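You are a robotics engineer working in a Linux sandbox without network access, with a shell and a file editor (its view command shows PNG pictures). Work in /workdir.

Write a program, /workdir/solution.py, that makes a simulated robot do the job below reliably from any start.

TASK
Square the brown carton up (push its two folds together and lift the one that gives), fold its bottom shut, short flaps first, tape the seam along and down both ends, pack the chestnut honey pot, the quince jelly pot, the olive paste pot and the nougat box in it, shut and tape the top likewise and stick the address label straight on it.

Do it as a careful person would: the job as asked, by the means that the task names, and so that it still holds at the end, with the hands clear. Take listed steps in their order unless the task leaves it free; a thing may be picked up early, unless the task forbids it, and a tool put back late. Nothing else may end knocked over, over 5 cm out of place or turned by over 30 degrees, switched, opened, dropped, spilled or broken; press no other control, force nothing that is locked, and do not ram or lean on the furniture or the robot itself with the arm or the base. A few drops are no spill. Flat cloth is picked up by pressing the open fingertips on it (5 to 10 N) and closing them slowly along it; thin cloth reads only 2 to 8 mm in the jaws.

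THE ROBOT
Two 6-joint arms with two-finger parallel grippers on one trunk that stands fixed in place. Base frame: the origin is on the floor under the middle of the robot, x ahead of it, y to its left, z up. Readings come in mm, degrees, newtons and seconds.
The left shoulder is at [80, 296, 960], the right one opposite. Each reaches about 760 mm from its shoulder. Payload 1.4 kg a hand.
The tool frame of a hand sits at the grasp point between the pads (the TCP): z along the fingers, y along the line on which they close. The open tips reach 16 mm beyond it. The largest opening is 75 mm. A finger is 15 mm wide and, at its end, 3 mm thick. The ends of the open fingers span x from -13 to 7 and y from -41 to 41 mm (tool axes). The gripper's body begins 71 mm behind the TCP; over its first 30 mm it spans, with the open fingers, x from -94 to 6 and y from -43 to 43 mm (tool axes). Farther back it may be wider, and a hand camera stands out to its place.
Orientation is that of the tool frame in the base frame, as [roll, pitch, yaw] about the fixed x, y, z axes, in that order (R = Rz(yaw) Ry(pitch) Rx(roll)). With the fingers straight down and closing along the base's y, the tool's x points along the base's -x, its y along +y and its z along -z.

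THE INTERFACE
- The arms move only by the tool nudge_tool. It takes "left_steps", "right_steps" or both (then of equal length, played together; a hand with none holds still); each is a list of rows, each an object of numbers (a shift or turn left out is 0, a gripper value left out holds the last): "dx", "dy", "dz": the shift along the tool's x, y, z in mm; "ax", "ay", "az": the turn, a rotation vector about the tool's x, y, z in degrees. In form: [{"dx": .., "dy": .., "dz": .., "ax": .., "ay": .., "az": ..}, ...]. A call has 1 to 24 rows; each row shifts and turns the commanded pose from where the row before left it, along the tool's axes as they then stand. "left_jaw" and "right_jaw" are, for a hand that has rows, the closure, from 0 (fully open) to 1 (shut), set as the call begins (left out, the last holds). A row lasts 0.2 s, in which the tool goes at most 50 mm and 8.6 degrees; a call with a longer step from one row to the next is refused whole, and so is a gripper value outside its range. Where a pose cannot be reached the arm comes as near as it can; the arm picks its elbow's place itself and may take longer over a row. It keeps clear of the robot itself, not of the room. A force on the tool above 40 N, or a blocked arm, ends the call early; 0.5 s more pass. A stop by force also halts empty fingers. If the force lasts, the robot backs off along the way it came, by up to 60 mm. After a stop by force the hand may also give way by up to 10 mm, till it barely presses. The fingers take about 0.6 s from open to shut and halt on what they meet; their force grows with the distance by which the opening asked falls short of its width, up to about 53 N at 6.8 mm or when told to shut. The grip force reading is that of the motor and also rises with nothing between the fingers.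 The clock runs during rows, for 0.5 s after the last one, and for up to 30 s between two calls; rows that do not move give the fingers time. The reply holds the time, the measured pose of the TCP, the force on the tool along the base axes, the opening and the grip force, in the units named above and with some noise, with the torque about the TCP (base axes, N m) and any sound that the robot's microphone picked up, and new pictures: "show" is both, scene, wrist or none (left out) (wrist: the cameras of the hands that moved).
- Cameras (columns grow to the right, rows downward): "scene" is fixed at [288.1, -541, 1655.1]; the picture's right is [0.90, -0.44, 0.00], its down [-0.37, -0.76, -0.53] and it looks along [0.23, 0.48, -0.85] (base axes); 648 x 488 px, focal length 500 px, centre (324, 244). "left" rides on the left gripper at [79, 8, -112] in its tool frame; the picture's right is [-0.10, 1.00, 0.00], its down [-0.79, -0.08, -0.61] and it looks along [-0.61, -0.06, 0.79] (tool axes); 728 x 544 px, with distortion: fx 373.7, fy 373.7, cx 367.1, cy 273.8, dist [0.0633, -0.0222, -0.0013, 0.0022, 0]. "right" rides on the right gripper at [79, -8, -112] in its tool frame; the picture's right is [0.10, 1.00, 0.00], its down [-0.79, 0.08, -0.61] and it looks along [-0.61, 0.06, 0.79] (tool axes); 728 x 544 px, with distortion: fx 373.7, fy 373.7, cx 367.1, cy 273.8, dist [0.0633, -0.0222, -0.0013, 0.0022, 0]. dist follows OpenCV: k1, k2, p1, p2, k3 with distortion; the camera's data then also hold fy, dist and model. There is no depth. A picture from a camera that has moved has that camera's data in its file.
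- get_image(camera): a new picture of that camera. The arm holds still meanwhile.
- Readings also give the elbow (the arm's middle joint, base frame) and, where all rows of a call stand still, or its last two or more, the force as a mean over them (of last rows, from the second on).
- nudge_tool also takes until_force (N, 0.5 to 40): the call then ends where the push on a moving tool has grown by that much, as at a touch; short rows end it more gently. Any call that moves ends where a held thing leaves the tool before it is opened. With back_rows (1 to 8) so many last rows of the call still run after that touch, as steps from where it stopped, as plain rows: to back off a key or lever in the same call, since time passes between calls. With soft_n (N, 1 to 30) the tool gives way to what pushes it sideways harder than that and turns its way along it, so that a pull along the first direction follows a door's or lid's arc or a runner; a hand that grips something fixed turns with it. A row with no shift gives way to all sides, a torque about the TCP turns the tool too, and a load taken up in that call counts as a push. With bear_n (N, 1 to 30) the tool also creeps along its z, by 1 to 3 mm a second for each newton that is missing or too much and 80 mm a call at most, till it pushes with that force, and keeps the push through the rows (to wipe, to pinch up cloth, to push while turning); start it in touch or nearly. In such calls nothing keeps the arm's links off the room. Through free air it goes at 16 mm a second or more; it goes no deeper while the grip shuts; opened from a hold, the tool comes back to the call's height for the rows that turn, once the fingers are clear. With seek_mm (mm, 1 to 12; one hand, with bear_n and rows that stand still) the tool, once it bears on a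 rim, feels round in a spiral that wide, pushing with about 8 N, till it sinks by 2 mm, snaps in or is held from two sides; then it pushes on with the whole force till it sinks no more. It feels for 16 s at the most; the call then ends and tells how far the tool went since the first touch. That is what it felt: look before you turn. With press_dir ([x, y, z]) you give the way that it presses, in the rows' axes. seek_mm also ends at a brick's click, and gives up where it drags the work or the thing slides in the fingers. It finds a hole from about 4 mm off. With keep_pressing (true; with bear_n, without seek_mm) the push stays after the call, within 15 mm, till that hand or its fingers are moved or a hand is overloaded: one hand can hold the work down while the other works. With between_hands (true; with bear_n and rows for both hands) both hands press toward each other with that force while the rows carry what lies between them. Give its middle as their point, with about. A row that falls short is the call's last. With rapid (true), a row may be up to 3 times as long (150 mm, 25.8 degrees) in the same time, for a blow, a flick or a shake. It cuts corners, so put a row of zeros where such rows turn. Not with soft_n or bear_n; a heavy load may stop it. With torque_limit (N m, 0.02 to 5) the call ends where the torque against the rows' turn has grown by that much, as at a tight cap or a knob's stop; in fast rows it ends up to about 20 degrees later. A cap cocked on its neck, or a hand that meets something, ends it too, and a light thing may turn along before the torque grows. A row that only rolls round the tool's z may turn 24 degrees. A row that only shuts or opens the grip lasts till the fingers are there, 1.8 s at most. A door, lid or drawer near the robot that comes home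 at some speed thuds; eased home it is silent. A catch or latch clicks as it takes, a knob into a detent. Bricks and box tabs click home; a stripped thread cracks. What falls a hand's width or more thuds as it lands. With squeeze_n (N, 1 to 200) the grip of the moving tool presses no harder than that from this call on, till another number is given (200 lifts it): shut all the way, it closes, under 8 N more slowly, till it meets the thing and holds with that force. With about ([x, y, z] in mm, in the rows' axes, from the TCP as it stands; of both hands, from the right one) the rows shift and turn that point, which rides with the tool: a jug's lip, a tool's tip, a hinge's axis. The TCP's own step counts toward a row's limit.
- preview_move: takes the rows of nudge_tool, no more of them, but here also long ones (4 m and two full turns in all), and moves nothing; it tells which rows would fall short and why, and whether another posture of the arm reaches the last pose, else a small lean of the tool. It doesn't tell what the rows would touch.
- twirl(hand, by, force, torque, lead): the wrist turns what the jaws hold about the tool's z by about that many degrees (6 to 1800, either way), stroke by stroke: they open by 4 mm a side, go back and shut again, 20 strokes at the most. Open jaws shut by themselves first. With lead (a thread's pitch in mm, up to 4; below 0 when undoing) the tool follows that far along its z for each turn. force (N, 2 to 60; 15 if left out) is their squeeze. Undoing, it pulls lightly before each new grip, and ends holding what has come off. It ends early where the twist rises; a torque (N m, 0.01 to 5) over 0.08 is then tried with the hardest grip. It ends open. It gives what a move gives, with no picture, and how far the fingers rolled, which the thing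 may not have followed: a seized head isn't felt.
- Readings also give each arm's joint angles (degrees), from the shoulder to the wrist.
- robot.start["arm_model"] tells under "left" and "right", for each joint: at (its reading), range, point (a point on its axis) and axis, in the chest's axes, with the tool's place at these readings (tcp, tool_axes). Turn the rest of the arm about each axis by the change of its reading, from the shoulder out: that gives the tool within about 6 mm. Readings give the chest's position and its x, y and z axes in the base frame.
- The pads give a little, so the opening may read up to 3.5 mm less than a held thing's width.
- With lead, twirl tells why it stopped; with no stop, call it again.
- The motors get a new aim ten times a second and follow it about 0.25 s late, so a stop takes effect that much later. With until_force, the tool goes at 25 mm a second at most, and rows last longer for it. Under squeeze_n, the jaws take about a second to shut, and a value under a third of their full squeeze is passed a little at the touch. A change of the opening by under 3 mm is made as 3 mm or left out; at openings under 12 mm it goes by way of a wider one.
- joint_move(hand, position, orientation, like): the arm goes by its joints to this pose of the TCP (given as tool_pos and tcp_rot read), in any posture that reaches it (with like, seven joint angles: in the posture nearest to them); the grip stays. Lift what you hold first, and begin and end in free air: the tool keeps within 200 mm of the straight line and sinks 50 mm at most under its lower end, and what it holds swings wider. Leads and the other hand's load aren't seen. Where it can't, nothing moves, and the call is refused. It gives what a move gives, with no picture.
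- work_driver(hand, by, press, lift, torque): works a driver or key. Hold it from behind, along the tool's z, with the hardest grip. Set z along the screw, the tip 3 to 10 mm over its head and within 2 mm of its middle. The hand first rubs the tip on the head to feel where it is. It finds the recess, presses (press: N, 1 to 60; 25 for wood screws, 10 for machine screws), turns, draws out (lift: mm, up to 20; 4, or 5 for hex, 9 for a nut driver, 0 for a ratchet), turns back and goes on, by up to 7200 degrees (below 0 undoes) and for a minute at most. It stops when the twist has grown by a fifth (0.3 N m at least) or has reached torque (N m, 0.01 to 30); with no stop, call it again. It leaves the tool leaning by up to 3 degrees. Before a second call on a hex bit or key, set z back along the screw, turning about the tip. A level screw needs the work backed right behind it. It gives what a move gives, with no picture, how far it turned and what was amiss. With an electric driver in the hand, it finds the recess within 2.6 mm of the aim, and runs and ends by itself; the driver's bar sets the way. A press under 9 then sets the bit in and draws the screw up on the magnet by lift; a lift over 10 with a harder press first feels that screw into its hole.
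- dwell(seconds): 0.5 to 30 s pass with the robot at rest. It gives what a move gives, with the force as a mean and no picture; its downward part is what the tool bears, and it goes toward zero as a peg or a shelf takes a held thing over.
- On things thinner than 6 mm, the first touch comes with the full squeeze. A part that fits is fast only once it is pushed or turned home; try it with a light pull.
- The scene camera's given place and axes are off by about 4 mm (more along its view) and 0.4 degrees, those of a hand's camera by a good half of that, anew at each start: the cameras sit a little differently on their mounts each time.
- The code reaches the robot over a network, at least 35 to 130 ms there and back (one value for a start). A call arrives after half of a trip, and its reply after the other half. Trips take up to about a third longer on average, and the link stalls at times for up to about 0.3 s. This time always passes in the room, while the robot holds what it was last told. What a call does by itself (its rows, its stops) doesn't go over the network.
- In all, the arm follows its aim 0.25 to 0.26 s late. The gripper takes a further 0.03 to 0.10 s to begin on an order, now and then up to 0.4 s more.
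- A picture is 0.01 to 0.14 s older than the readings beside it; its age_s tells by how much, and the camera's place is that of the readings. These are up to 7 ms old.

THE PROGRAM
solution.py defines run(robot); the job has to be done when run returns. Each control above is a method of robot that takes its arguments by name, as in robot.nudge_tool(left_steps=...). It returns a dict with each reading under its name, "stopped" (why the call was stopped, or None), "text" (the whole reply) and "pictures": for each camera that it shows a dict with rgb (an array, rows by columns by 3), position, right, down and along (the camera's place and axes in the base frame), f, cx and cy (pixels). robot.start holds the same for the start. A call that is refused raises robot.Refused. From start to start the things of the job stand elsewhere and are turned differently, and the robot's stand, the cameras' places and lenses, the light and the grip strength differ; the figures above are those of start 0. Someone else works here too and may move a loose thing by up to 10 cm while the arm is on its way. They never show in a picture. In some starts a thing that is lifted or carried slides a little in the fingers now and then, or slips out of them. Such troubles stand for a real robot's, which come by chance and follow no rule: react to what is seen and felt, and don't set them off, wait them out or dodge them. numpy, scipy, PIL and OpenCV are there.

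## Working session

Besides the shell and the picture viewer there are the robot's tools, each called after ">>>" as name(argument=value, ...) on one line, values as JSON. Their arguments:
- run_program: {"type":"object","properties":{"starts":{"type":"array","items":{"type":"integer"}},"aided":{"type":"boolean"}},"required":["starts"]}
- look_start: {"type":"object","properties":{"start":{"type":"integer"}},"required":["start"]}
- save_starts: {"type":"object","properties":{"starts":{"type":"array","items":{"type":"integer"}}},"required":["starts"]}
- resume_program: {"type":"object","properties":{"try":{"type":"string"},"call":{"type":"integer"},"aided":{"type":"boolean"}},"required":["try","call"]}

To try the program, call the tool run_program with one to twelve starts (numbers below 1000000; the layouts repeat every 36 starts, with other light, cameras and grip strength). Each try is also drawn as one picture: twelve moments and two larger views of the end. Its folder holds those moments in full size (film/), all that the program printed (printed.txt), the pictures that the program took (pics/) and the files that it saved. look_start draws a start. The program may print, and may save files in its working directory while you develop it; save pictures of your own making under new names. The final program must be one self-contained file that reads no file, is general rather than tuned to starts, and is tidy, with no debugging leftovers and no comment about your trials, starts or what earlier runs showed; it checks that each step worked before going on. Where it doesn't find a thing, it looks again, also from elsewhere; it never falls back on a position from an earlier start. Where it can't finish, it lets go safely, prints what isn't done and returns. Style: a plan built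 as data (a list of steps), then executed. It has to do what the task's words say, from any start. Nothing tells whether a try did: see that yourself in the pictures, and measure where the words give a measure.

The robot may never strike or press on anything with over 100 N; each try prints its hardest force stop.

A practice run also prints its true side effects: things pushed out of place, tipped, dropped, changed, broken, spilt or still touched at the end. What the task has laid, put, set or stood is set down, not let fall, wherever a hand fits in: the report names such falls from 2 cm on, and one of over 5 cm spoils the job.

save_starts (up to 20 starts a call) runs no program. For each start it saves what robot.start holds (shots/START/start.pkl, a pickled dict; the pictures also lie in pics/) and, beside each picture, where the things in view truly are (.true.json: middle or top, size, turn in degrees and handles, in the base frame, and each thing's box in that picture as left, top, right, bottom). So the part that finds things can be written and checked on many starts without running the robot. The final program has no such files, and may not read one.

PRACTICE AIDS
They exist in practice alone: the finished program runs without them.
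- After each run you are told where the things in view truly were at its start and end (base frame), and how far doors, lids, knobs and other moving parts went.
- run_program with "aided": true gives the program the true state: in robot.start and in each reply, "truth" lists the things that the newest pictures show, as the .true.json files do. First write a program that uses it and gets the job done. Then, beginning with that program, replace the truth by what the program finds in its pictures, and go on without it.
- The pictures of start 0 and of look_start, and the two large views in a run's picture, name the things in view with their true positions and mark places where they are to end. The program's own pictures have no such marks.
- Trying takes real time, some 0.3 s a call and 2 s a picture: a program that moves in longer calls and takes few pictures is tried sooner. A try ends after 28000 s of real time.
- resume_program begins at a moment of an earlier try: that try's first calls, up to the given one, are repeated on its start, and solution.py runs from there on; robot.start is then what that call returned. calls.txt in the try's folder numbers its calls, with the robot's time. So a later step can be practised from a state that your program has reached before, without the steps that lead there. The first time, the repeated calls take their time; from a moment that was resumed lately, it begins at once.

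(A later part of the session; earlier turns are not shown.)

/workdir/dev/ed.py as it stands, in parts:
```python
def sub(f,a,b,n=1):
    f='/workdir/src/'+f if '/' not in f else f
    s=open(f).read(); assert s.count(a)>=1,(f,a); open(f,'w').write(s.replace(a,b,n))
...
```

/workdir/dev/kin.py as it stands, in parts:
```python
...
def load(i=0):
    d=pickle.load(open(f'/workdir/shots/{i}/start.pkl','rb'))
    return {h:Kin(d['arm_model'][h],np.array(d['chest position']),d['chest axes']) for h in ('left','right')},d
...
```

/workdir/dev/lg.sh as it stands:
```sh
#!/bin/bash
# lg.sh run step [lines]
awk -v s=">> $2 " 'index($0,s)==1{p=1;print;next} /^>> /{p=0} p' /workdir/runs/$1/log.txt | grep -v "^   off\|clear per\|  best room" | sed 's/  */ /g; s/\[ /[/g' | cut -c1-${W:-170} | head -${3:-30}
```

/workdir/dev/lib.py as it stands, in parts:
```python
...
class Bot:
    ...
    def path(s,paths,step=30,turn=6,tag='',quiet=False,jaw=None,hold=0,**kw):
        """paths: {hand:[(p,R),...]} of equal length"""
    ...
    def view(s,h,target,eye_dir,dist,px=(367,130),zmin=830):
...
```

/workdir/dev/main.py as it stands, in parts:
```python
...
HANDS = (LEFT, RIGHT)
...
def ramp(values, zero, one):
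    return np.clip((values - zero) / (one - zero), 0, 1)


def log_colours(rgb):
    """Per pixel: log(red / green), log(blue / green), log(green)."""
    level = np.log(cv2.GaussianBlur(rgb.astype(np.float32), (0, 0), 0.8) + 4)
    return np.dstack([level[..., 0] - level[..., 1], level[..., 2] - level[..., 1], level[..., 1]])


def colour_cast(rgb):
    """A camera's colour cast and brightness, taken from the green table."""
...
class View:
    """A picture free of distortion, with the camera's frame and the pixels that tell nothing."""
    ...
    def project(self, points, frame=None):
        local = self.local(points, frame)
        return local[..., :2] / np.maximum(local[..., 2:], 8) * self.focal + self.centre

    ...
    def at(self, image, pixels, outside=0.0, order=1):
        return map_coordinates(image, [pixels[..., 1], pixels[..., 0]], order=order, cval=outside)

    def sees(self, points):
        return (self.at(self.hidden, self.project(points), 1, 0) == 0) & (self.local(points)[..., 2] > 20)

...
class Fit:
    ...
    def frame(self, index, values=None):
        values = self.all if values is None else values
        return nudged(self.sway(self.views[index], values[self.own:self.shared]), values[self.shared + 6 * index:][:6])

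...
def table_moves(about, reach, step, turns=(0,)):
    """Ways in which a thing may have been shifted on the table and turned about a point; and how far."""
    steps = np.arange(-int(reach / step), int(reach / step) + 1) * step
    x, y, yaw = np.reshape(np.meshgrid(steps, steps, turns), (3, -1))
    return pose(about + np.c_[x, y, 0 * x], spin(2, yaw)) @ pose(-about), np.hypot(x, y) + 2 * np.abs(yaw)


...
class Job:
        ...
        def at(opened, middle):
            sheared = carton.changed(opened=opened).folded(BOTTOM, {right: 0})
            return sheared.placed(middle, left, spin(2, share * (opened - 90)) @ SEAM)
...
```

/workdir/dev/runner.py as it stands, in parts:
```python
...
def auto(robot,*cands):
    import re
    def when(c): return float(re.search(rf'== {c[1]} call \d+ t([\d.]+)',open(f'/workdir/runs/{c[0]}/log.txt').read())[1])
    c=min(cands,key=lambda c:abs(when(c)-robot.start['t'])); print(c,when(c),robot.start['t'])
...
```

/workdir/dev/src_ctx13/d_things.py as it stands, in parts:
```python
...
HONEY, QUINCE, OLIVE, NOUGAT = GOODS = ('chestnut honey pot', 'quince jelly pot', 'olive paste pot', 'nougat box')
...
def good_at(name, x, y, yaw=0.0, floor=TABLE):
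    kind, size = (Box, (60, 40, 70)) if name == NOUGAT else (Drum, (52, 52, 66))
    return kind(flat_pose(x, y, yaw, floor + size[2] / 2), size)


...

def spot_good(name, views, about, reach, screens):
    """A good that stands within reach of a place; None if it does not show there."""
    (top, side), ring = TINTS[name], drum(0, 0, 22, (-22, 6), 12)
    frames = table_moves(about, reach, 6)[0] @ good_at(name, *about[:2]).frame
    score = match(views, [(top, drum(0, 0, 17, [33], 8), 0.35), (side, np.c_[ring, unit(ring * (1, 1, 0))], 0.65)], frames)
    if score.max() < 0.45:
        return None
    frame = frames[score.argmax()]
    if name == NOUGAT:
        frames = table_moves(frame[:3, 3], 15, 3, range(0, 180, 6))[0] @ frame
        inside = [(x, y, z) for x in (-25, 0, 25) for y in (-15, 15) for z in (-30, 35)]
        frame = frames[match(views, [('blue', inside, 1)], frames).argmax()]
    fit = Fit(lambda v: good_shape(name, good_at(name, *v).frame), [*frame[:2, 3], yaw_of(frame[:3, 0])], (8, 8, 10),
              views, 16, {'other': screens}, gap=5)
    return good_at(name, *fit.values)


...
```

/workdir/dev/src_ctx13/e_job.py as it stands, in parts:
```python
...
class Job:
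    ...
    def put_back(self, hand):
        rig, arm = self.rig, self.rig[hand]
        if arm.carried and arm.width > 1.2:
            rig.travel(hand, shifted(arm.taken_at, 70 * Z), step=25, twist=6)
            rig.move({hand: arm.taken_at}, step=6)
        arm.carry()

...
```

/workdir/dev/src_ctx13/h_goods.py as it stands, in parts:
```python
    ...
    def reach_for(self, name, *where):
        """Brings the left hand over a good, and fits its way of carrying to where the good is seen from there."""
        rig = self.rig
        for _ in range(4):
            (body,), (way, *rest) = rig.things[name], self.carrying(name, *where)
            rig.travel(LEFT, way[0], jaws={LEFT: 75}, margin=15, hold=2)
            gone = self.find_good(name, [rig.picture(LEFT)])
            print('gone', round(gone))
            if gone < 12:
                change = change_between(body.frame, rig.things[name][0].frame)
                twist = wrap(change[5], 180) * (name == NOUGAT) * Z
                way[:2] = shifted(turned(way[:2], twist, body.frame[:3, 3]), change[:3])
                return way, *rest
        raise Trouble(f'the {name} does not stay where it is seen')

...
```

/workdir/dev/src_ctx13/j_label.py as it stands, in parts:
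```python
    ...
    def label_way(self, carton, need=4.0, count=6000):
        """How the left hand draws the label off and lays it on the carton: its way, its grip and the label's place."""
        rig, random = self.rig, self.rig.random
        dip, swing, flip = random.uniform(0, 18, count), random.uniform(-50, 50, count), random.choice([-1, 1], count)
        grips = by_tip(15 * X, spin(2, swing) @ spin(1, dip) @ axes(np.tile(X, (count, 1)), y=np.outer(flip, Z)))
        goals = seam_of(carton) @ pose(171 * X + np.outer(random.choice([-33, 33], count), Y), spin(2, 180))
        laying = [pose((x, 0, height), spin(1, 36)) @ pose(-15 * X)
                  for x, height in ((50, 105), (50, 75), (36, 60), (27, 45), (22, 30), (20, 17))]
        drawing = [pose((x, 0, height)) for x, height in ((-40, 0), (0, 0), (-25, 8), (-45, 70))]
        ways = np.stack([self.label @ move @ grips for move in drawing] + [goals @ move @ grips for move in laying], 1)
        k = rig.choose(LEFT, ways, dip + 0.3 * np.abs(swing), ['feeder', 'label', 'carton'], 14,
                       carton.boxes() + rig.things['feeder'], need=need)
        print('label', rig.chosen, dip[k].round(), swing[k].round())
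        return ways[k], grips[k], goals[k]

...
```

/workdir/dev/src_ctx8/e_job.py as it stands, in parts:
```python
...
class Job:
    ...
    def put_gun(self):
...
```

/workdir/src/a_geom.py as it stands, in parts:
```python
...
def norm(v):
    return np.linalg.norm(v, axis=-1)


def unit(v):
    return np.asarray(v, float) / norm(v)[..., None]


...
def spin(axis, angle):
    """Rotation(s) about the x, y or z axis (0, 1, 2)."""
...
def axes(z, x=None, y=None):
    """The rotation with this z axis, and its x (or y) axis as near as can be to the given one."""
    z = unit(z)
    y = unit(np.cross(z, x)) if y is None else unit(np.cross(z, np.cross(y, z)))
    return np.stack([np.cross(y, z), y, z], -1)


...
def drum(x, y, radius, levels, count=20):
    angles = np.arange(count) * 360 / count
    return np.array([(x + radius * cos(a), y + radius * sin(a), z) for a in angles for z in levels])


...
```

View /workdir/v/m.png

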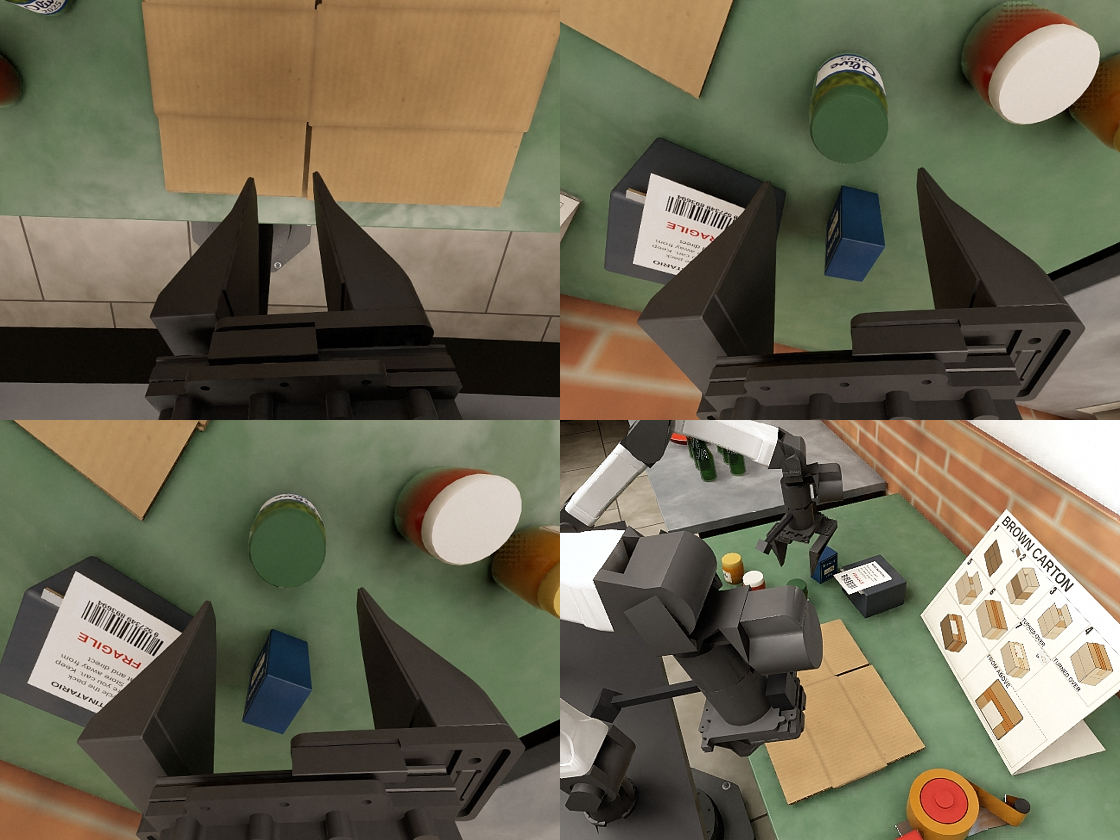

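```bash
cd /workdir; cat src/b_vision.py
```

```text
# ---------------------------------------------------------------- pictures

TABLE_TINT = vec(-0.23, -0.25)


def ramp(values, zero, one):
    return np.clip((values - zero) / (one - zero), 0, 1)


def log_colours(rgb):
    """Per pixel: log(red / green), log(blue / green), log(green)."""
    level = np.log(cv2.GaussianBlur(rgb.astype(np.float32), (0, 0), 0.8) + 4)
    return np.dstack([level[..., 0] - level[..., 1], level[..., 2] - level[..., 1], level[..., 1]])


def colour_cast(rgb):
    """A camera's colour cast and brightness, taken from the green table."""
    colours = log_colours(rgb)
    green = (colours[..., 0] < -0.05) & (colours[..., 1] < -0.1) & (colours[..., 2] > 3.8)
    if green.mean() < 0.01:
        return vec(0, 0, 4.8)
    return np.median(colours[green], 0) - np.r_[TABLE_TINT, 0]


COLOURS = {
    'table': lambda r, b, v: ramp(r, -0.04, -0.14) * ramp(b, 0, -0.1) * ramp(b, -0.85, -0.5) * ramp(v, -1.3, -0.9),
    'card': lambda r, b, v: (np.minimum(ramp(r, -0.2, 0.17), ramp(b, -0.1, -0.32)) * ramp(r, 0.5, 0.36)
                             * ramp(b, -0.85, -0.62) * ramp(v, -2.0, -1.3)),
    'red': lambda r, b, v: ramp(r, 0.1, 0.8) * ramp(b, -0.9, -0.55),
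    'tape': lambda r, b, v: ramp(b, -0.45, -0.95) * ramp(r, 0.0, 0.25),
    'yellow': lambda r, b, v: ramp(r, -0.1, 0.02) * ramp(r, 0.32, 0.22) * ramp(b, -0.4, -0.52) * ramp(b, -1.0, -0.8),
    'olive': lambda r, b, v: ramp(b, -0.45, -0.75) * ramp(r, 0.1, -0.05),
    'other': lambda r, b, v: np.maximum.reduce([ramp(r, -0.18, 0), ramp(b, -0.4, -0.8), ramp(b, -0.15, 0.2)]),
    'white': lambda r, b, v: ramp(np.hypot(r, b), 0.3, 0.1) * ramp(v, -0.1, 0.4),
    'blue': lambda r, b, v: ramp(b - r, 0.15, 0.6),
    'dark': lambda r, b, v: ramp(np.hypot(r + 0.06, b - 0.05), 0.26, 0.14) * ramp(v, 0.25, -0.1),
    'taped card': lambda *tint: np.minimum(COLOURS['card'](*tint) + COLOURS['tape'](*tint), 1),
}


def camera_frame(picture):
    axes_given = np.array([picture['right'], picture['down'], picture['along']], float).T
    return pose(picture['position'], Rotation.from_matrix(axes_given).as_matrix())


def own_hand_parts(width):
    """Convex parts of the gripper in the tool frame."""
    fingers = [[(x, s * (width / 2 + y), z) for x, y, z in
                [(-13, 0, 14), (7, 0, 14), (-13, 4, 14), (7, 4, 14), (5, 0, -68), (5, 28, -68), (5, 28, -55),
                 (-92, 0, -68), (-92, 28, -68), (-92, 0, -55), (-92, 28, -55)]] for s in (-1, 1)]
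    return [np.array(finger, float) for finger in fingers] + [block((-94, 8), (-46, 46), (-112, -61)).corners()]


class View:
    """A picture free of distortion, with the camera's frame and the pixels that tell nothing."""

    def __init__(self, camera, picture, cast):
        self.camera, self.read = camera, camera_frame(picture)
        self.frame, self.q = self.read, None
        self.focal, self.centre = vec(picture['f'], picture.get('fy', picture['f'])), vec(picture['cx'], picture['cy'])
        self.rgb = np.ascontiguousarray(picture['rgb'])
        self.hidden = np.zeros(self.rgb.shape[:2], np.uint8)
        if 'dist' in picture:
            lens = np.array([[self.focal[0], 0, self.centre[0]], [0, self.focal[1], self.centre[1]], [0, 0, 1]])
            self.rgb = cv2.undistort(self.rgb, lens, np.array(picture['dist'], float))
            inside = cv2.undistort(255 - self.hidden, lens, np.array(picture['dist'], float))
            self.hidden = cv2.dilate((inside < 250).astype(np.uint8), np.ones((5, 5)))
        self.colours = log_colours(self.rgb) - cast.astype(np.float32)
        self.likeness = {}

    def like(self, colour):
        if colour not in self.likeness:
            self.likeness[colour] = COLOURS[colour](*np.moveaxis(self.colours, 2, 0)).astype(np.float32)
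        return self.likeness[colour]

    def local(self, points, frame=None):
        frame = self.frame if frame is None else frame
        return (np.asarray(points, float) - frame[:3, 3]) @ frame[:3, :3]

    def project(self, points, frame=None):
        local = self.local(points, frame)
        return local[..., :2] / np.maximum(local[..., 2:], 8) * self.focal + self.centre

    def outline(self, parts, frame=None, grow=0):
        mask = np.zeros_like(self.hidden)
        for part in parts:
            if self.local(part, frame)[:, 2].max() > 8:
                hull = cv2.convexHull(np.clip(self.project(part, frame) * 8, -2e5, 2e5).astype(np.int32))
                cv2.fillConvexPoly(mask, hull, 1, shift=3)
        return cv2.dilate(mask, np.ones((2 * grow + 1,) * 2)) if grow else mask

    def hide_balls(self, middles, radii):
        for pixel, depth, radius in zip(self.project(middles), self.local(middles)[:, 2], radii):
            if depth > radius + 20 and np.abs(pixel).max() < 3000:
                cv2.circle(self.hidden, tuple(int(p) for p in pixel), int((radius + 5) * self.focal[0] / depth), 1, -1)

    def at(self, image, pixels, outside=0.0, order=1):
        return map_coordinates(image, [pixels[..., 1], pixels[..., 0]], order=order, cval=outside)

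    def sees(self, points):
        return (self.at(self.hidden, self.project(points), 1, 0) == 0) & (self.local(points)[..., 2] > 20)

    def sample(self, colour, points):
        """How much of the colour shows at these points; 0 where they can't be seen."""
        return self.at(self.like(colour), self.project(points)) * self.sees(points)


def rim_samples(view, frame, parts, hidden, gap):
    """Points along the outline of convex parts: (corner, corner, share), their pixels and outward normals."""
    corners, pairs, first = view.project(np.vstack(parts), frame), [], 0
    ahead = view.local(np.vstack(parts), frame)[:, 2] > 15
    for part in parts:
        hull = first + cv2.convexHull(corners[first:first + len(part)].astype(np.float32), returnPoints=False).ravel()
        if ahead[hull].all() and len(hull) > 2:
            pairs += list(zip(hull, np.roll(hull, -1)))
        first += len(part)
    pairs = np.array(pairs, int).reshape(-1, 2)
    counts = np.clip(norm(corners[pairs[:, 1]] - corners[pairs[:, 0]]) / gap + 0.7, 0, 40).astype(int)
    a, b = np.repeat(pairs, counts, 0).T
    share = np.concatenate([(np.arange(n) + 0.5) / n for n in counts if n] or [[]])[:, None]
    points = np.vstack(parts)
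    pixels = view.project(points[a] * (1 - share) + points[b] * share, frame)
    along = unit(corners[b] - corners[a])
    normals = np.c_[along[:, 1], -along[:, 0]]
    covered = view.outline(parts, frame)
    free = view.at(hidden, pixels, 1, 0) == 0
    for out in (1.6, 5):
        free &= view.at(covered, pixels + out * normals, 1, 0) == 0
    return a[free], b[free], share[free], pixels[free], normals[free]


def find_steps(view, image, hidden, pixels, normals, reach, width=3):
    """Where the image drops most along each normal: distance in pixels, and size of the drop."""
    steps = np.arange(-reach - width, reach + width + 1)
    lines = pixels[:, None] + steps[None, :, None] * normals[:, None]
    values, blind = view.at(image, lines), view.at(hidden, lines, 1, 0)
    count = 2 * reach + 1
    drop = sum(values[:, width - k:][:, :count] - values[:, width + k:][:, :count] for k in range(1, width + 1)) / width
    drop[(blind[:, :count] + blind[:, 2 * width:]) > 0] = 0
    best = np.clip((drop * (1 - 0.3 * (steps[width:-width] / reach) ** 2)).argmax(1), 1, count - 2)
    before, peak, after = (drop[np.arange(len(best)), best + k] for k in (-1, 0, 1))
    return best - reach + np.clip(0.5 * (before - after) / np.minimum(before - 2 * peak + after, -1e-6), -1, 1), peak


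class Fit:
    """Fits the outlines of a model to pictures.

    shape(values) gives {colour: convex parts}; screens, in the same form, are where outlines can't be told.
    Each camera may also lie a little off its frame. With sway, the cameras' frames depend on further
    unknowns: sway(view, extra) gives the frame.
    """

    def __init__(self, shape, guess, spread, views, reach=24, screens=(), sway=None, extra_spread=(), gap=12):
        self.shape, self.views, self.gap = shape, views, gap
        self.sway = sway or (lambda view, extra: view.frame)
        self.own, self.shared = len(guess), len(guess) + len(extra_spread)
        slack = [vec(.8, .8, .8, .12, .12, .12) if sway else vec(2.5, 2.5, 2.5, .5, .5, .5) for _ in views]
        self.prior = np.r_[guess, np.zeros(len(extra_spread) + 6 * len(views))]
        self.spread = np.concatenate([spread, extra_spread] + slack)
        self.all = self.prior.copy()
        self.hidden = [{colour: view.hidden | view.outline(parts, grow=2) for colour, parts in dict(screens).items()}
                       for view in views]
        for radius in [r for r in (48, 36, 24, 24, 16, 16, 10, 10, 6, 4, 4) if r <= reach]:
            self.improve(radius)
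        self.values, self.extra = self.all[:self.own], self.all[self.own:self.shared]

    def frame(self, index, values=None):
        values = self.all if values is None else values
        return nudged(self.sway(self.views[index], values[self.own:self.shared]), values[self.shared + 6 * index:][:6])

    def improve(self, radius):
        tiny, unit_steps = 1e-3, np.eye(len(self.all))
        shapes = [self.shape(self.all[:self.own] + tiny * step[:self.own]) for step in unit_steps[:self.own]]
        shape, slopes, misses, looked = self.shape(self.all[:self.own]), [], [], 0
        for index, view in enumerate(self.views):
            frame = self.frame(index)
            others = [*range(self.own, self.shared), *range(self.shared + 6 * index, self.shared + 6 * index + 6)]
            frames = [self.frame(index, self.all + tiny * unit_steps[k]) for k in others]
            for colour, parts in shape.items():
                hidden = self.hidden[index].get(colour, view.hidden)
                a, b, share, pixels, normals = rim_samples(view, frame, parts, hidden, self.gap)
                miss, drop = find_steps(view, view.like(colour), hidden, pixels, normals, radius)
                good, looked = drop > 0.3, looked + len(a)

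                def across(model, camera):
                    points = np.vstack(model[colour])
                    moved = view.project(points[a] * (1 - share) + points[b] * share, camera) - pixels
                    return (moved * normals).sum(1)[good] / tiny
                slope = np.zeros((good.sum(), len(self.all)))
                slope[:, :self.own] = np.transpose([across(model, frame) for model in shapes])
                slope[:, others] = np.transpose([across(shape, camera) for camera in frames])
                slopes.append(slope)
                misses.append(miss[good])
        slope, miss, scale = np.vstack(slopes), np.concatenate(misses), max(radius / 4, 0.9)
        change, stiffness = np.zeros(len(self.all)), self.spread ** -2.0
        for soften in (3, 1.5, 1, 1):
            weight = 1 / (1 + ((miss - slope @ change) / (scale * soften)) ** 2) / (2 * scale) ** 2
            system = slope.T @ (slope * weight[:, None]) + np.diag(stiffness)
            change = np.linalg.solve(system, slope.T @ (weight * miss) + stiffness * (self.prior - self.all))
        self.all = self.all + change
        self.matched = int((np.abs(miss - slope @ change) < 2).sum())
        self.quality = self.matched / max(looked, 1)
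        self.system, self.doubt = system, np.sqrt(np.diag(np.linalg.inv(system)))[:self.own]


def table_moves(about, reach, step, turns=(0,)):
    """Ways in which a thing may have been shifted on the table and turned about a point; and how far."""
    steps = np.arange(-int(reach / step), int(reach / step) + 1) * step
    x, y, yaw = np.reshape(np.meshgrid(steps, steps, turns), (3, -1))
    return pose(about + np.c_[x, y, 0 * x], spin(2, yaw)) @ pose(-about), np.hypot(x, y) + 2 * np.abs(yaw)


def match(views, marks, frames):
    """For each frame of a thing, how well its marks (colour, points, weight) show: 1 at best.

    Points may come with normals; they then count only where they face the camera.
    """
    score, turns = np.zeros(len(frames)), np.swapaxes(frames[:, :3, :3], 1, 2)
    for colour, given, weight in marks:
        given = np.asarray(given, float)
        points, shown, seen = given[:, :3] @ turns + frames[:, None, :3, 3], 0.0, 0.0
        for view in views:
            pixels = np.rint(view.project(points)).astype(int)
            column, row = (np.clip(pixels[..., k], 0, size - 1) for k, size in enumerate(view.hidden.shape[::-1]))
            sees = (view.hidden[row, column] == 0) & (column == pixels[..., 0]) & (row == pixels[..., 1])
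            if given.shape[1] > 3:
                sees &= (unit(view.frame[:3, 3] - points) * (given[:, 3:] @ turns)).sum(-1) > 0.3
            shown, seen = shown + (view.like(colour)[row, column] * sees).mean(1), seen + sees.mean(1)
        score += weight * (shown + 0.06) / (seen + 0.15)
    return score
```

```bash
cd /workdir; cat > /tmp/o1.py <<'E'
import sys,glob,json; sys.path.insert(0,'/workdir/dev')
from dv import *
ims=[]
for r,p in [('088_start37','118_left'),('088_start37','121_left'),('088_start53','774_left'),('088_start53','777_left'),('088_start53','775_scene'),('088_start37','119_scene')]:
    cam=p.split('_')[1]; cast=colour_cast(cv2.imread(f'runs/{r}/pics/000_{cam}.png')[:,:,::-1])
    rgb=cv2.imread(f'runs/{r}/pics/{p}.png'); c=log_colours(rgb[:,:,::-1])-cast
    g=lambda x,a,b:cv2.cvtColor((ramp(x,a,b)*255).astype(np.uint8),cv2.COLOR_GRAY2BGR)
    ims.append(np.hstack([cv2.resize(i,(330,250)) for i in (rgb,g(c[...,0],-.15,-.6))]))
cv2.imwrite('v/m.png',np.vstack([np.hstack(ims[i:i+2]) for i in (0,2,4)]))
E
python /tmp/o1.py; ls shots | wc -l; ls shots/3 shots/3/pics
```

```text
36
shots/3:
pics
start.pkl

shots/3/pics:
000_left.json
000_left.png
000_left.true.json
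000_right.json
000_right.png
000_right.true.json
000_scene.json
000_scene.png
000_scene.true.json
```

View /workdir/v/m.png

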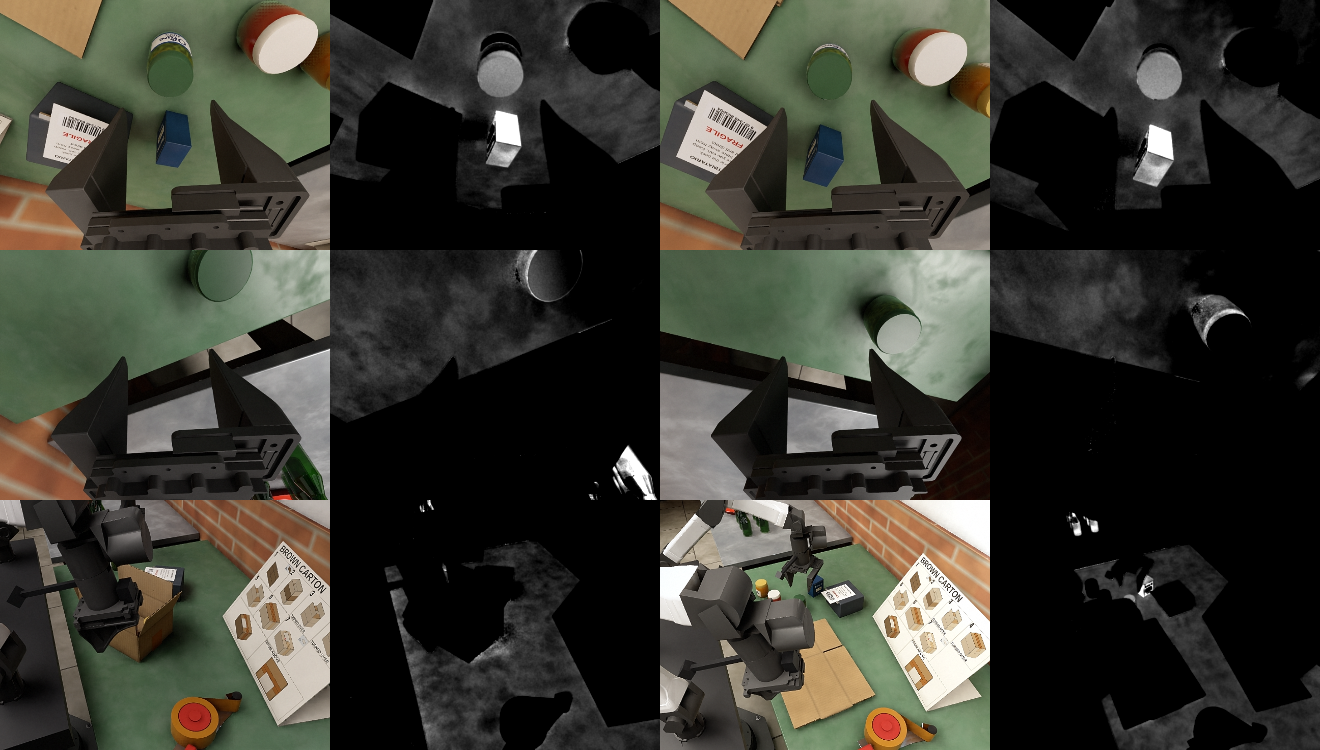

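```bash
cd /workdir; python - <<'E'
import sys; sys.path.insert(0,'dev')
from ed import *
sub('d_things.py','def spot_good(','''def lid_rim(view, frame, reach=20):
    """Where near a frame a pot has to stand for an edge to show all round its lid; and the share that shows."""
    middles = (table_moves(frame[:3, 3], reach, 1.2)[0] @ frame)[:, None, :3, 3]
    rings = np.array([middles + drum(0, 0, radius, [33], 36) for radius in (22.3, 25.7)])
    inner, outer = np.stack([view.at(view.colours[..., k], view.project(rings)) for k in range(3)], -1)
    share = (np.tanh(norm((inner - outer) * (12, 6, 6))) * view.sees(rings[1])).mean(1)
    return share.max(), *middles[share.argmax(), 0, :2]


def spot_good(''')
sub('j_label.py','spin(2, swing) @ spin(1, dip) @ axes(','spin(1, dip) @ spin(2, swing) @ axes(')
E
python dev/build.py; cat > /tmp/o2.py <<'E'
import sys,glob,json,re; sys.path.insert(0,'/workdir/dev')
from dv import *
tiles=[]
for r in sorted(glob.glob('runs/08[4-8]_*')):
    try: T=pickle.load(open(r+'/ck_1.pkl','rb'))[2][OLIVE]['centre']
    except Exception: continue
    P=[T]+[eval(m) for m in re.findall(r'olive paste (\[[^]]*\])',open(r+'/log.txt').read())]
    P=[p for p in P if p[2]<756]
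    cast=colour_cast(cv2.imread(f'{r}/pics/000_left.png')[:,:,::-1])
    for f in sorted(glob.glob(r+'/pics/*_left.json')):
        pic=json.load(open(f)); p=min(P,key=lambda p:norm(np.subtract(p,pic['position'])))
        d=np.subtract(p,pic['position'])
        if norm(d)>270 or unit(d)@pic['along']<.75: continue
        pic['rgb']=cv2.imread(f[:-4]+'png')[:,:,::-1]; v=View('left',pic,cast)
        s,x,y=lid_rim(v,good_at(OLIVE,*p[:2]).frame,36)
        im=v.rgb[:,:,::-1].copy(); px=v.project(drum(x,y,24,[786],36))
        for q in px: cv2.circle(im,tuple(int(a) for a in q),1,(255,0,255),-1)
        t=cv2.resize(cv2.getRectSubPix(im,(200,200),tuple(px.mean(0))),(130,130)); cv2.putText(t,f'{s:.2f}',(2,14),0,.5,(0,255,255),1); tiles.append(t)
print(len(tiles)); tiles=tiles[:50]; tiles+=[tiles[0]*0]*(-len(tiles)%10)
cv2.imwrite('v/m.png',np.vstack([np.hstack(tiles[i:i+10]) for i in range(0,len(tiles),10)]))
E
python /tmp/o2.py
```

```text
39
```

View /workdir/v/m.png

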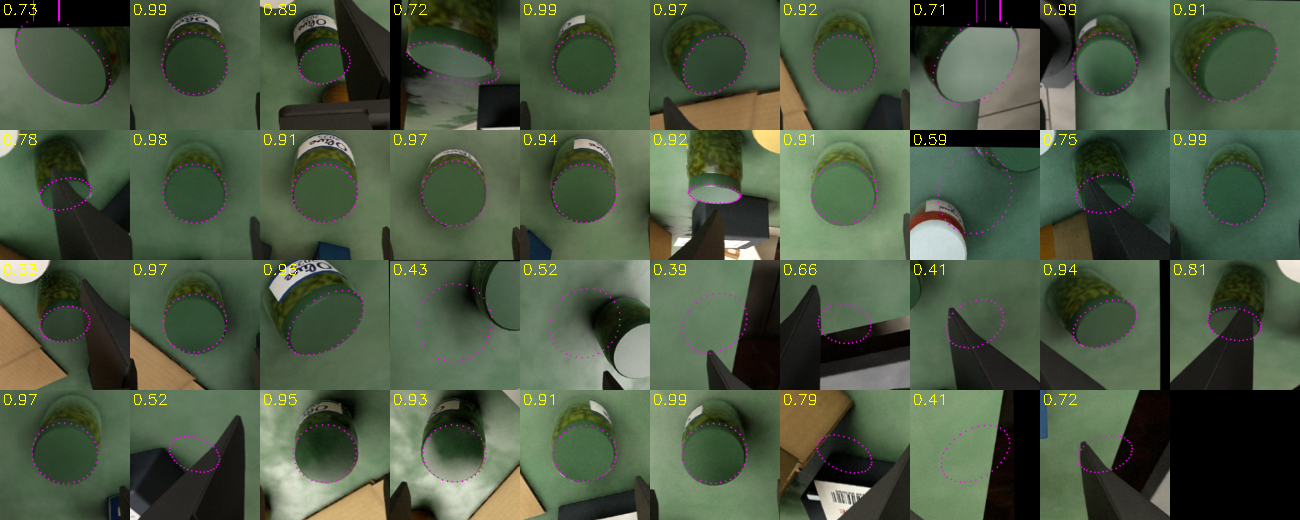

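```bash
cd /workdir; python - <<'E'
import sys; sys.path.insert(0,'dev')
from ed import *
sub('d_things.py','def lid_rim(view, frame, reach=20):','def lid_rim(view, frame, reach=36):')
sub('d_things.py','''    return good_at(name, *fit.values)
''','''    found = good_at(name, *fit.values)
    if name == OLIVE:
        share, *middle = max((lid_rim(view, found.frame) for view in views if view.camera in HANDS), default=[0])
        return good_at(name, *middle) if share > 0.85 else found
    return found
''')
sub('h_goods.py','''        for _ in range(4):
            (body,), (way''','''        for _ in range(6):
            (body,), (way''')
sub('e_job.py','''        if arm.carried and arm.width > 1.2:
''','''        if arm.carried == 'gun' and arm.width > 1.2:
            self.put_gun()
        elif arm.carried and arm.width > 1.2:
''')
E
python dev/build.py; for s in 49; do sed 's/  */ /g; s/\[ /[/g' runs/088_start$s/log.txt | awk '/^>> 20/{p=1} p' | grep -v "^ off\|^ row" | cut -c1-150 | head -40; done; grep "^table" runs/088_*/log.txt
```

```text
>> 20 fold the long top flaps over them 2602s
left [8.5 7.1 41.5] [301.3 -82.9 887.3] [49.1 -79.6 -35.3] [29.4 -91.9 -26.3]
 grasp [-1.9 1.4 -1.3 0.4 0.1 -0.2] 2.9
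 STOP#720 stopped in row 23 (left hand): the force on the tool passed its limit at 42 N (the readings are from after the
RETRY stopped in row 23 (left hand): the force on the tool passed its limit at 42 N (the readings are from after the stop); the commanded pose is now 
 #730 v3 fit [433.4 -116.7 -156.9] o90 B[90 90 90 90] T[24 86 32 85] q0.93/199
 [long] #733 lB90 C[355,-141,772] y114 t90 !chestnut hon[475,-171,760] y138 t0 !quince jelly[413,-137,759] y-167 t7 lw90 !olive paste [429,-85,759] y-
left [15.3 17.7 3.1] [483.5 -74.3 893.4] [6.5 -81.1 -58.1] [-28.1 -65.3 -70.3]
right [17.1 19.7 0.4] [371.3 -151.3 899.1] [33.4 24.9 -90.9] [36.7 11.8 -92.3]
 #751 v2 fit [433. -116.2 -156.7] o90 B[90 90 90 90] T[50 86 51 85] q0.93/127
 [end] #752 bB90 lB90 rB90 C[355,-141,772] y114 t90 lw90 bT52 fT52 lT87 rT87
== 20 call 752 t1362.0
>> 21 tape its top 2756s
 WHY left reach 2266 of 5000 per pt [2266 2414 2414 2414]
 clear per pt [111 0 69 186]
 gaps [-2. -6.7 -6.7 -6.7] z [27.8 -45.7 -84.5] [27.8 -45.7 -84.5] [(-7, 'free', 1, 'pt', 1, 'ball', 29), (-3, 'other', [1, 0, 9]), (-2, 'free', 0, 'p
left [46.5 16.9 0.7] [385.2 3.2 781.8] [5.6 -73.1 -68. ] [16.6 -71.4 -68. ]
right [19. 21.2 3.4] [481.8 -234.8 783.6] [-9. 57.4 -81.4] [-17.5 55.4 -81.4]
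 #771 v2 fit [410.7 -138.2 -149.3] o90 B[90 90 90 90] T[50 86 51 85] q0.94/114
 grasp [0.3 0.6 0.5 0.6 -0.1 0.1] 21.8
left [52.8 24.6 0. ] [362.8 -57.7 881.9] [29.3 -49.3 -81.9] [29.3 -49.3 -81.9]
 feel [4.5 7.3 7.3 7.3] -5.499517989599363
 feel [7.9 12.1 13.3 13.6 13.9 14.2] -1.9743116978595079
 #837 right hand out of reach, approached as far as the arm can: row 2 (row 2: the arm would meet the robot's body; short by 4.0 mm and 0.0 degrees)
RETRY an arm has fallen short
 #838 the left forearm leant on something, up to 7 N
 #838 heard: snap
 #853 v3 fit [413.5 -140.8 -149.6] o90 B[90 90 90 90] T[75 87 79 87] q0.91/192
RETRY the tape gun is not to be seen
 #872 v3 fit [413.4 -141.3 -149.7] o90 B[90 90 90 90] T[82 87 81 86] q0.86/191
RETRY the tape gun is not to be seen
21 tape its top: Trouble('the tape gun is not to be seen') @attempt
 [fail] #889 C[339,-175,772] y121 t90 lw90 !red tape gun[391,-662,766] y46 t90 bT90 fT90 lT90 rT90
runs/088_start37/log.txt:table 254.0 486.0 bench [ 420. -120.] [380. -55.]
runs/088_start39/log.txt:table 206.0 438.0 bench [ 420. -120.] [380. -55.]
runs/088_start46/log.txt:table 158.0 546.0 bench [ 400. -120.] [370. -55.]
runs/088_start49/log.txt:table 258.0 378.0 bench [ 420. -120.] [380. -55.]
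runs/088_start53/log.txt:table 202.0 438.0 bench [ 420. -120.] [380. -55.]
runs/088_start56/log.txt:table 310.0 438.0 bench [ 420. -120.] [415. -40.]
runs/088_start60/log.txt:table 158.0 394.0 bench [ 400. -155.] [360. -95.]
runs/088_start66/log.txt:table 346.0 530.0 bench [ 450. -115.] [450.  -5.]
```

```bash
cd /workdir; for k in 3 10 15; do W=160 dev/lg.sh 088_start60 $k 60 | grep -v "^ . tip"; done | head -70; grep "RETRY" -B3 runs/088_start46/log.txt | cut -c1-140
```

```text
>> 3 square the carton up 286s
 WHY left reach 409 of 2500 per pt [796 697 409]
 gaps [4.2 22.1 59.5] z [36.7 -29.9 -88.1] [36.7 -29.9 -88.1] [(4, 'trunk', 0, 'pt', 0, 'ball', 10), (70, 'other', [2, 9, 37]), (75, 'trunk', 1, 'pt', 0, 'ball'
RETRY the left hand has no room at [258. -211. 782.]
right [14.3 9.2 21.3] [345.5 -141.8 885.7] [92. 6.5 -38.5] [30.1 -17.1 -93.8]
slide [444.6 -154. -19.3] [451.4 -158.1 -16.3] 84
left [27.4 24.6 5.7] [430.4 -72.6 747.1] [7.2 -6.9 -99.5] [7.2 -6.9 -99.5]
right [36.4 20.4 0. ] [373.7 -307.6 747. ] [0. -0. -100.] [0. -0. -100.]
 WHY left reach 7 of 2500 per pt [76 52 7]
 gaps [7.9 4.3 66.9] z [60.4 -33.2 -72.5] [60.4 -33.2 -72.5] [(4, 'trunk', 0, 'pt', 1, 'ball', 24), (19, 'other', [2, 41, 15]), (69, 'trunk', 1, 'pt', 0, 'ball'
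right [16.5 9.2 20.9] [347.3 -128.3 885.7] [91.7 7.9 -39. ] [28.1 -14.3 -94.9]
slide [453.7 -160.5 -9.4] [451.2 -150.5 -13.1] 95
left [18.8 24.7 6.8] [458.8 -84.7 747.1] [6.5 -9.9 -99.3] [6.5 -9.9 -99.3]
right [45.3 20.4 0. ] [401.9 -342.2 747. ] [-0. 0. -100.] [-0. 0. -100.]
right [15. 9.2 20.1] [359.1 -129.2 885.7] [92.1 9.8 -37.6] [33.5 -21.9 -91.7]
slide [450.3 -143. -20.5] [460.5 -160.9 -18.1] 80
left [20.9 23.7 10.6] [447.1 -92.4 747.4] [14.3 -11.6 -98.3] [14.3 -11.6 -98.3]
right [44.6 20.4 0. ] [398.7 -380.5 747. ] [-0. -0. -100.] [-0. -0. -100.]
 [pinned] #204 bB-29 fB-0 lB0 rB0 C[465,-168,722] y-106 t0 lw2 bT0 fT0
 l p[325.8 -206.5 728.5] lag[-20.2 12.3 -36.8] [1. 8.6 -0.7] F[-4.9 1.7 25.6] w0.0 q[73 82 36 43 116 -37]
 r p[254.8 -388.1 1012.2] lag[-1.8 -2.5 -1.2] [-0.4 0.3 0.3] F[1.3 0.6 0.5] w0.0 q[-25 -15 110 72 90 1]
 STOP#214 stopped in row 9 (right hand): the held thing left the tool; the commanded pose is now the measured one
 [raised] #221 bB-7 fB-0 lB0 rB-5 C[478,-156,722] y-103 t0 bT0 fT0 rT0
 l p[337.3 -205.7 735.4] lag[-31.7 11.5 -43.6] [1.6 12.2 -2.1] F[-0.3 -1.9 2.1] w0.0 q[73 81 37 41 120 -37]
 r p[358.5 -195.5 891.8] lag[8.2 -0.1 -1. ] [-0.6 -1.7 -0.4] F[-0.7 -2.1 2.2] w30.0 q[-5 20 117 41 44 15]
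 #232 v2 fit [475.6 -160.9 -11.9] o43 B[0 0 -17 -1] T[0 -1 -3 0] q0.89/86
 [end] #233 bB-18 fB-0 lB0 rB-2 C[475,-161,722] y-102 t0 lw43 bT0 rT-0
== 3 call 233 t376.6
>> 10 turn it upright 1831s
left [31.2 16. 13.3] [264.6 -80.8 858.7] [52.4 -54.2 -65.7] [-7.9 -93.2 -35.3]
right [17.6 23.1 33.1] [401.6 -299.1 857. ] [36.3 76.5 -53.2] [-0.3 50. -86.6]
 STOP#517 stopped in row 3 (right hand): the force on the tool passed its limit at 43 N (the readings are from after the
RETRY stopped in row 3 (right hand): the force on the tool passed its limit at 43 N (the readings are from after the stop); the commanded pose is now the measur
 #531 v3 fit [403. -139.2 -152.8] o88 B[90 90 90 90] T[-1 -1 -2 0] q0.89/141
left [26. 20.1 7.4] [284.7 -49.3 855.7] [66.5 -60.1 -44.4] [12.1 -91.6 -38.3]
right [17.1 22. 27.8] [393.6 -281.8 852.4] [70.1 68.1 -21. ] [-2. 32.4 -94.6]
 #552 v2 fit [410.5 -161. -149. ] o87 B[90 90 90 90] T[-2 0 -2 0] q0.95/76
left [25.8 16.4 25.3] [312.9 -68.5 818.5] [34.8 -57.7 -73.9] [-4.9 -78.5 -61.7]
right [14.4 20.8 24. ] [434.6 -290.5 816.3] [39.6 75. -52.9] [-26. 38.2 -88.7]
 #571 v2 fit [364.7 -96.7 -151.9] o88 B[90 90 90 90] T[-1 0 -2 0] q0.96/109
 [end] #572 bB90 fB90 rB90 C[292,-139,772] y118 t90 bT-1 fT1 lT-0 rT-0
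== 10 call 572 t1023.7
>> 15 pack the nougat box 2332s
 WHY left reach 1222 of 4000 per pt [1868 1928 4000 2732 2450 2586 2598]
 gaps [58.7 39. 76.5 15.6 4.3 -2.4 -2.8] z [18.9 1.8 -98.2] [8.3 -17.1 -98.2] [(-3, 'chestnut honey pot', 0, 'pt', 6, 'ball', 37), (-1, 'carton', 11, 'pt', 6, '
 WHY left reach 0 of 4000 per pt [3097 3078 0 4000 4000 4000 4000]
nougat box [41. 38.2 2.4] -6.0 0 1
gone 2
 grasp [-0.3 0.8 1.1 -0.2 0.3 -0.3] 39.2
off [-0.2 0.3 0.4 0.4 -0. 0.4] [0. -0.2 0.6]
aside nougat box [422.2 196.2]
 WHY left reach 1223 of 4000 per pt [1560 1523 4000 2771 2495 2627 2636]
 gaps [87.7 39. 76.5 15.6 4.3 -2.4 -2.7] z [49.7 -12.2 -85.9] [8.2 -16.9 -98.2] [(-3, 'chestnut honey pot', 0, 'pt', 6, 'ball', 37), (-1, 'carton', 11, 'pt', 6,
 WHY left reach 0 of 4000 per pt [3952 3975 0 4000 4000 4000 4000]
RETRY the left hand has no room at [422. 196. 846.]
 #687 v3 fit [362.1 -103. -150.5] o88 B[90 90 90 90] T[1 -21 -1 -22] q0.91/156
 WHY left reach 1247 of 4000 per pt [1572 1535 4000 2823 2552 2688 2696]
 gaps [87.2 39. 76.8 16. 4.7 -2.4 -2.6] z [17. -3.4 -98.5] [7.6 -15.6 -98.5] [(-3, 'chestnut honey pot', 0, 'pt', 6, 'ball', 37), (-1, 'carton', 11, 'pt', 6, 'b
 WHY left reach 0 of 4000 per pt [3966 3995 0 4000 4000 4000 4000]
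nougat box [20.9 38.1 4.9] 7.0 0 1
gone 2
 grasp [0.1 0.4 -0.9 -0.2 -0.1 0.3] 38.9
off [-0.4 0.7 0.6 0.3 0.1 0.1] [-2.3 0.3 2.1]
aside nougat box [405.7 273.5]
 WHY left reach 1241 of 4000 per pt [1712 1702 4000 2780 2476 2623 2642]
 gaps [109. 39. 76.8 16. 4.7 -2.3 -2.6] z [17.9 1.5 -98.4] [7.8 -16.2 -98.4] [(-3, 'chestnut honey pot', 0, 'pt', 6, 'ball', 37), (0, 'carton', 11, 'pt', 6, 'ba
 WHY left reach 0 of 4000 per pt [3806 3834 0 4000 4000 4000 4000]
RETRY the left hand has no room at [406. 274. 846.]
 #720 v3 fit [362.9 -102.4 -150.6] o88 B[90 90 90 90] T[1 -22 -1 -22] q0.93/160
 WHY left reach 1233 of 4000 per pt [1671 1679 4000 2802 2506 2664 2675]
 WHY right reach 589 of 4000 per pt [ 753  765 1091 3004 3213 3000 3194]
  clear per pt [ 69 166 387 395 395 366 375]
  gaps [-7.  -4.9 -4.9 -4.9 -4.9 -7.3 -4.9] z [ 82.7 -53.5 -17.2] [-15.5  55.7 -81.6] [(-7, 'trunk', 0, 'pt', 0, 'ball', 24), (-7, 'work', 5
RETRY the right hand has no room at [ 319. -266.  851.]
--
 WHY right reach 745 of 4000 per pt [ 911  978 1449 3022 3162 3138 2944 3138]
  clear per pt [528 546 562 565 565 531 519 531]
  gaps [2.9 5.4 5.4 5.4 5.4 5.4 5.4 5.4] z [ 91.5 -30.5 -26.5] [ -3.6  35.9 -93.3] [(3, 'trunk', 0, 'pt', 0, 'ball', 24), (5, 'work', 6, 'pt
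RETRY the right hand has no room at [ 300. -122.  863.]
--
   off 7 [-1.9  3.7 -4.7] [-1.6  2.7 15.7]
   off 7 [-2.5  3.3 -5.3] [-2.  -0.6  8.9]
   #285 v5 fit [ 390.5 -131.2 -143.6] o85 B[ -2  31 -11 101] T[ 2 -2  1  4] q0.47/161
RETRY the carton is not to be seen as it should be
--
  gaps [7.4 9.2 9.3 9.2 9.2 9.  4.1 4.1 9.2] z [ 49.8 -79.2 -35.4] [ 29.5 -91.9 -26.3] [(4, 'work', 10, 'pt', 6, 'ball', 49), (7, 'trunk', 0
left [ 9.7  4.6 45.1] [279.2 -88.8 879.5] [ 49.5 -78.8 -36.7] [ 30.2 -90.8 -29. ]
  #746 left hand out of reach, approached as far as the arm can: row 17 (row 17: the arm would meet the robot's body; short by 5.0 mm and 1.
RETRY an arm has fallen short
```

```bash
cd /workdir; cat > /tmp/l1.py <<'E'
import sys,glob; sys.path.insert(0,'/workdir/dev')
from dv import *
for r in sys.argv[1:]:
    o=r
    for k in range(26):
        try: job=pickle.load(open(f'runs/{r}/ck_{k}.pkl','rb'))[0]
        except FileNotFoundError: continue
        o+=' %d:%d/%d'%(k,*[norm(job.rig[h].lag) for h in HANDS])
    print(o)
E
python /tmp/l1.py $(ls runs | grep ^088); cat dev/sim.py
```

```text
088_start37 0:3/4 1:2/2 2:1/3
088_start39 0:2/6 1:2/2 2:6/4 3:3/3 4:3/2 5:2/3 6:2/5
088_start46 0:2/3 1:1/2 2:3/2 3:4/1 4:5/2 5:6/1 6:6/2 7:4/1 8:3/3 9:5/4 10:4/3 11:6/5 12:5/4 13:8/3 14:6/3 15:8/3 16:4/3 17:2/3 18:2/2 19:6/3 20:7/5 21:7/5 22:7/5 23:6/8 24:6/6 25:6/3
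088_start49 0:4/6 1:4/1 2:1/1 3:3/2 4:3/2 5:1/2 6:1/2 7:0/4 8:5/2 9:4/2 10:4/3 11:3/1 12:4/1 13:3/1 14:5/1 15:6/1 16:4/1 17:10/0 18:10/2 19:4/1 20:1/3
088_start53 0:2/1 1:1/3 2:6/3 3:1/3 4:1/1 5:3/2 6:3/2 7:2/4 8:2/2 9:2/3 10:1/3 11:1/6 12:3/4 13:2/4 14:4/1 15:5/1 16:4/1 17:3/1 18:3/1 19:1/2 20:3/2 21:3/4 22:3/0 23:4/3 24:4/3 25:4/3
088_start56 0:2/10 1:1/2 2:6/1 3:2/2 4:2/3 5:0/4 6:0/3 7:2/4 8:3/4 9:4/4 10:2/6 11:1/8 12:3/6 13:4/6 14:5/6 15:7/6 16:2/6 17:2/2 18:2/3 19:3/5 20:2/3 21:2/6 22:2/4 23:2/6 24:2/3 25:2/7
088_start60 0:1/2 1:2/1 2:2/3 3:53/1 4:53/4 5:3/2 6:3/3 7:2/4 8:3/1 9:4/4 10:3/5 11:2/2 12:4/2 13:1/2 14:4/2
088_start66 0:1/3 1:2/1 2:2/3 3:1/1 4:0/1 5:1/2 6:1/2
"""whole plan on an ideal robot with known layouts: planning failures"""
import sys,io,contextlib,multiprocessing as mp
from dv import *
import dv
WORLDS=pickle.load(open('/workdir/dev/worlds.pkl','rb'))
class Blank:
    pass
class Fake:
    Refused=KeyError
    def __init__(s,start): s.start=start; s.n=0; s.rows=0; s.pics=0
    def reply(s):
        r={'stopped':None,'text':s.__dict__.pop('text',''),'t':0}; s.n+=1
        for h in HANDS:
            r[h+'_tool_pos']=s.T[h][:3,3].tolist(); r[h+'_tcp_rot']=Rotation.from_matrix(s.T[h][:3,:3]).as_euler('xyz',degrees=True).tolist(); r[h+'_width']=s.w[h]; r[h+'_wrist_force']=[0,0,0]; r[h+'_gripper_force']=0
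        return r
    def nudge_tool(s,**k):
        s.rows+=max(len(k.get(h+'_steps',[])) for h in HANDS)
        for h in HANDS:
            for r in k.get(h+'_steps',[]):
                d=vec(r['dx'],r['dy'],r['dz']); a=vec(r['ax'],r['ay'],r['az']); assert norm(d)<=50 and norm(a)<=8.6,r
                s.T[h]=s.T[h]@pose(d,turn(a))
            if h+'_jaw' in k:
                s.w[h]=75*(1-k[h+'_jaw'])
                if k[h+'_jaw']==1 and 'squeeze_n' in k:
                    p=s.job.rig[h].goal[:3,3][None]; d={n:min(b.distance(p)[0] for b in bs) for n,bs in s.job.rig.things.items() if bs}; n=min(d,key=d.get)
                    s.w[h]=0.2 if d[n]>8 else {'gun':21.8,'carton':2.9,NOUGAT:38.7,HONEY:51,OLIVE:51,QUINCE:51}.get(n,.2)
        return s.reply()
    def dwell(s,**k): return s.reply()
class F2:
    def __init__(s,shape,guess,*a,**k): s.values=np.array(guess,float); s.quality=1; s.matched=100; s.doubt=s.values*0
def patch(fake):
    dv.Fit=main.Fit=F2; main.GIVE*=0; main.STICK*=0
    main.Rig.feel=lambda *a:7.0; main.swing_flaps=lambda c,*a:c
    main.match=lambda views,marks,frames:np.ones(len(frames))
    def pic(s,c): fake.pics+=1; return Blank()
    main.Rig.picture=pic
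    main.spot_gun=lambda *a:fake.job.gun if fake.job.gun is not None else fake.world['gun']
    main.spot_label=lambda *a:fake.world['label']; main.spot_leaflet=lambda *a:fake.world['leaflet']
    main.spot_good=lambda n,*a:fake.job.rig.things[n][0] if n in fake.job.rig.things else good_at(n,*fake.world['goods'][n])
    main.HOOK=lambda *a:None
    main.spot_flat_carton=lambda v:fake.job.carton.spot
    main.table_edge=lambda v,o,*a:-fake.world['front'] if o[0] else fake.world['side']
    if os.path.exists('/workdir/dev/simx.py'): exec(open('/workdir/dev/simx.py').read(),dict(globals(),fake=fake))
def make(s):
    fake=Fake(pickle.load(open(f'/workdir/shots/{s%36}/start.pkl','rb'))); fake.world=WORLDS[s%36]; patch(fake); job=fake.job=Job(fake); rig=job.rig; rig.random=np.random.default_rng(s)
    fake.T={h:rig[h].aim for h in HANDS}; fake.w={h:75 for h in HANDS}
    rig.things['unknown']=[block((170,1000),(-800,600),(TABLE,TABLE+85)),block((640,1000),(-600,200),(TABLE,1050))]
    for h in HANDS: rig[h].calibrate(rig.random.normal(0,1,17)*ARM_SPREAD*.7); rig.park(h)
    job.keep(Carton(fake.world['spot'])); job.views=[Blank()]; return job
def one(s,plan=None,verbose=False):
    out=io.StringIO(); t=time.time(); msg='ok'
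    with contextlib.redirect_stdout(sys.stdout if verbose else out):
        job=make(s); marks=[]
        for name,f,*a in (plan or PLAN[1:int(os.environ.get("UNTIL",99))]):
            print('>>',name,job.rig.robot.n,round(time.time()-t,1))
            try: f(job,*a)
            except Trouble as e:
                msg=f'{name}: {e} @'+'/'.join(x.name for x in traceback.extract_tb(e.__traceback__)[1:-1]); break
    open(f'/tmp/sim_{s}.txt','w').write(out.getvalue()); rb=job.rig.robot
    return f"{s} {msg} [{rb.n}c {rb.rows}r {rb.pics}p {time.time()-t:.0f}s aside{out.getvalue().count('aside')} b{job.bench.astype(int)} p{job.packing.astype(int)}]"
if __name__=='__main__':
    S=[int(a) for a in sys.argv[1:]] or range(36)
    if len(S)==1: print(one(S[0],verbose=True))
    else:
        with mp.Pool(2) as p:
            for r in p.imap(one,S): print(r,flush=True)
```

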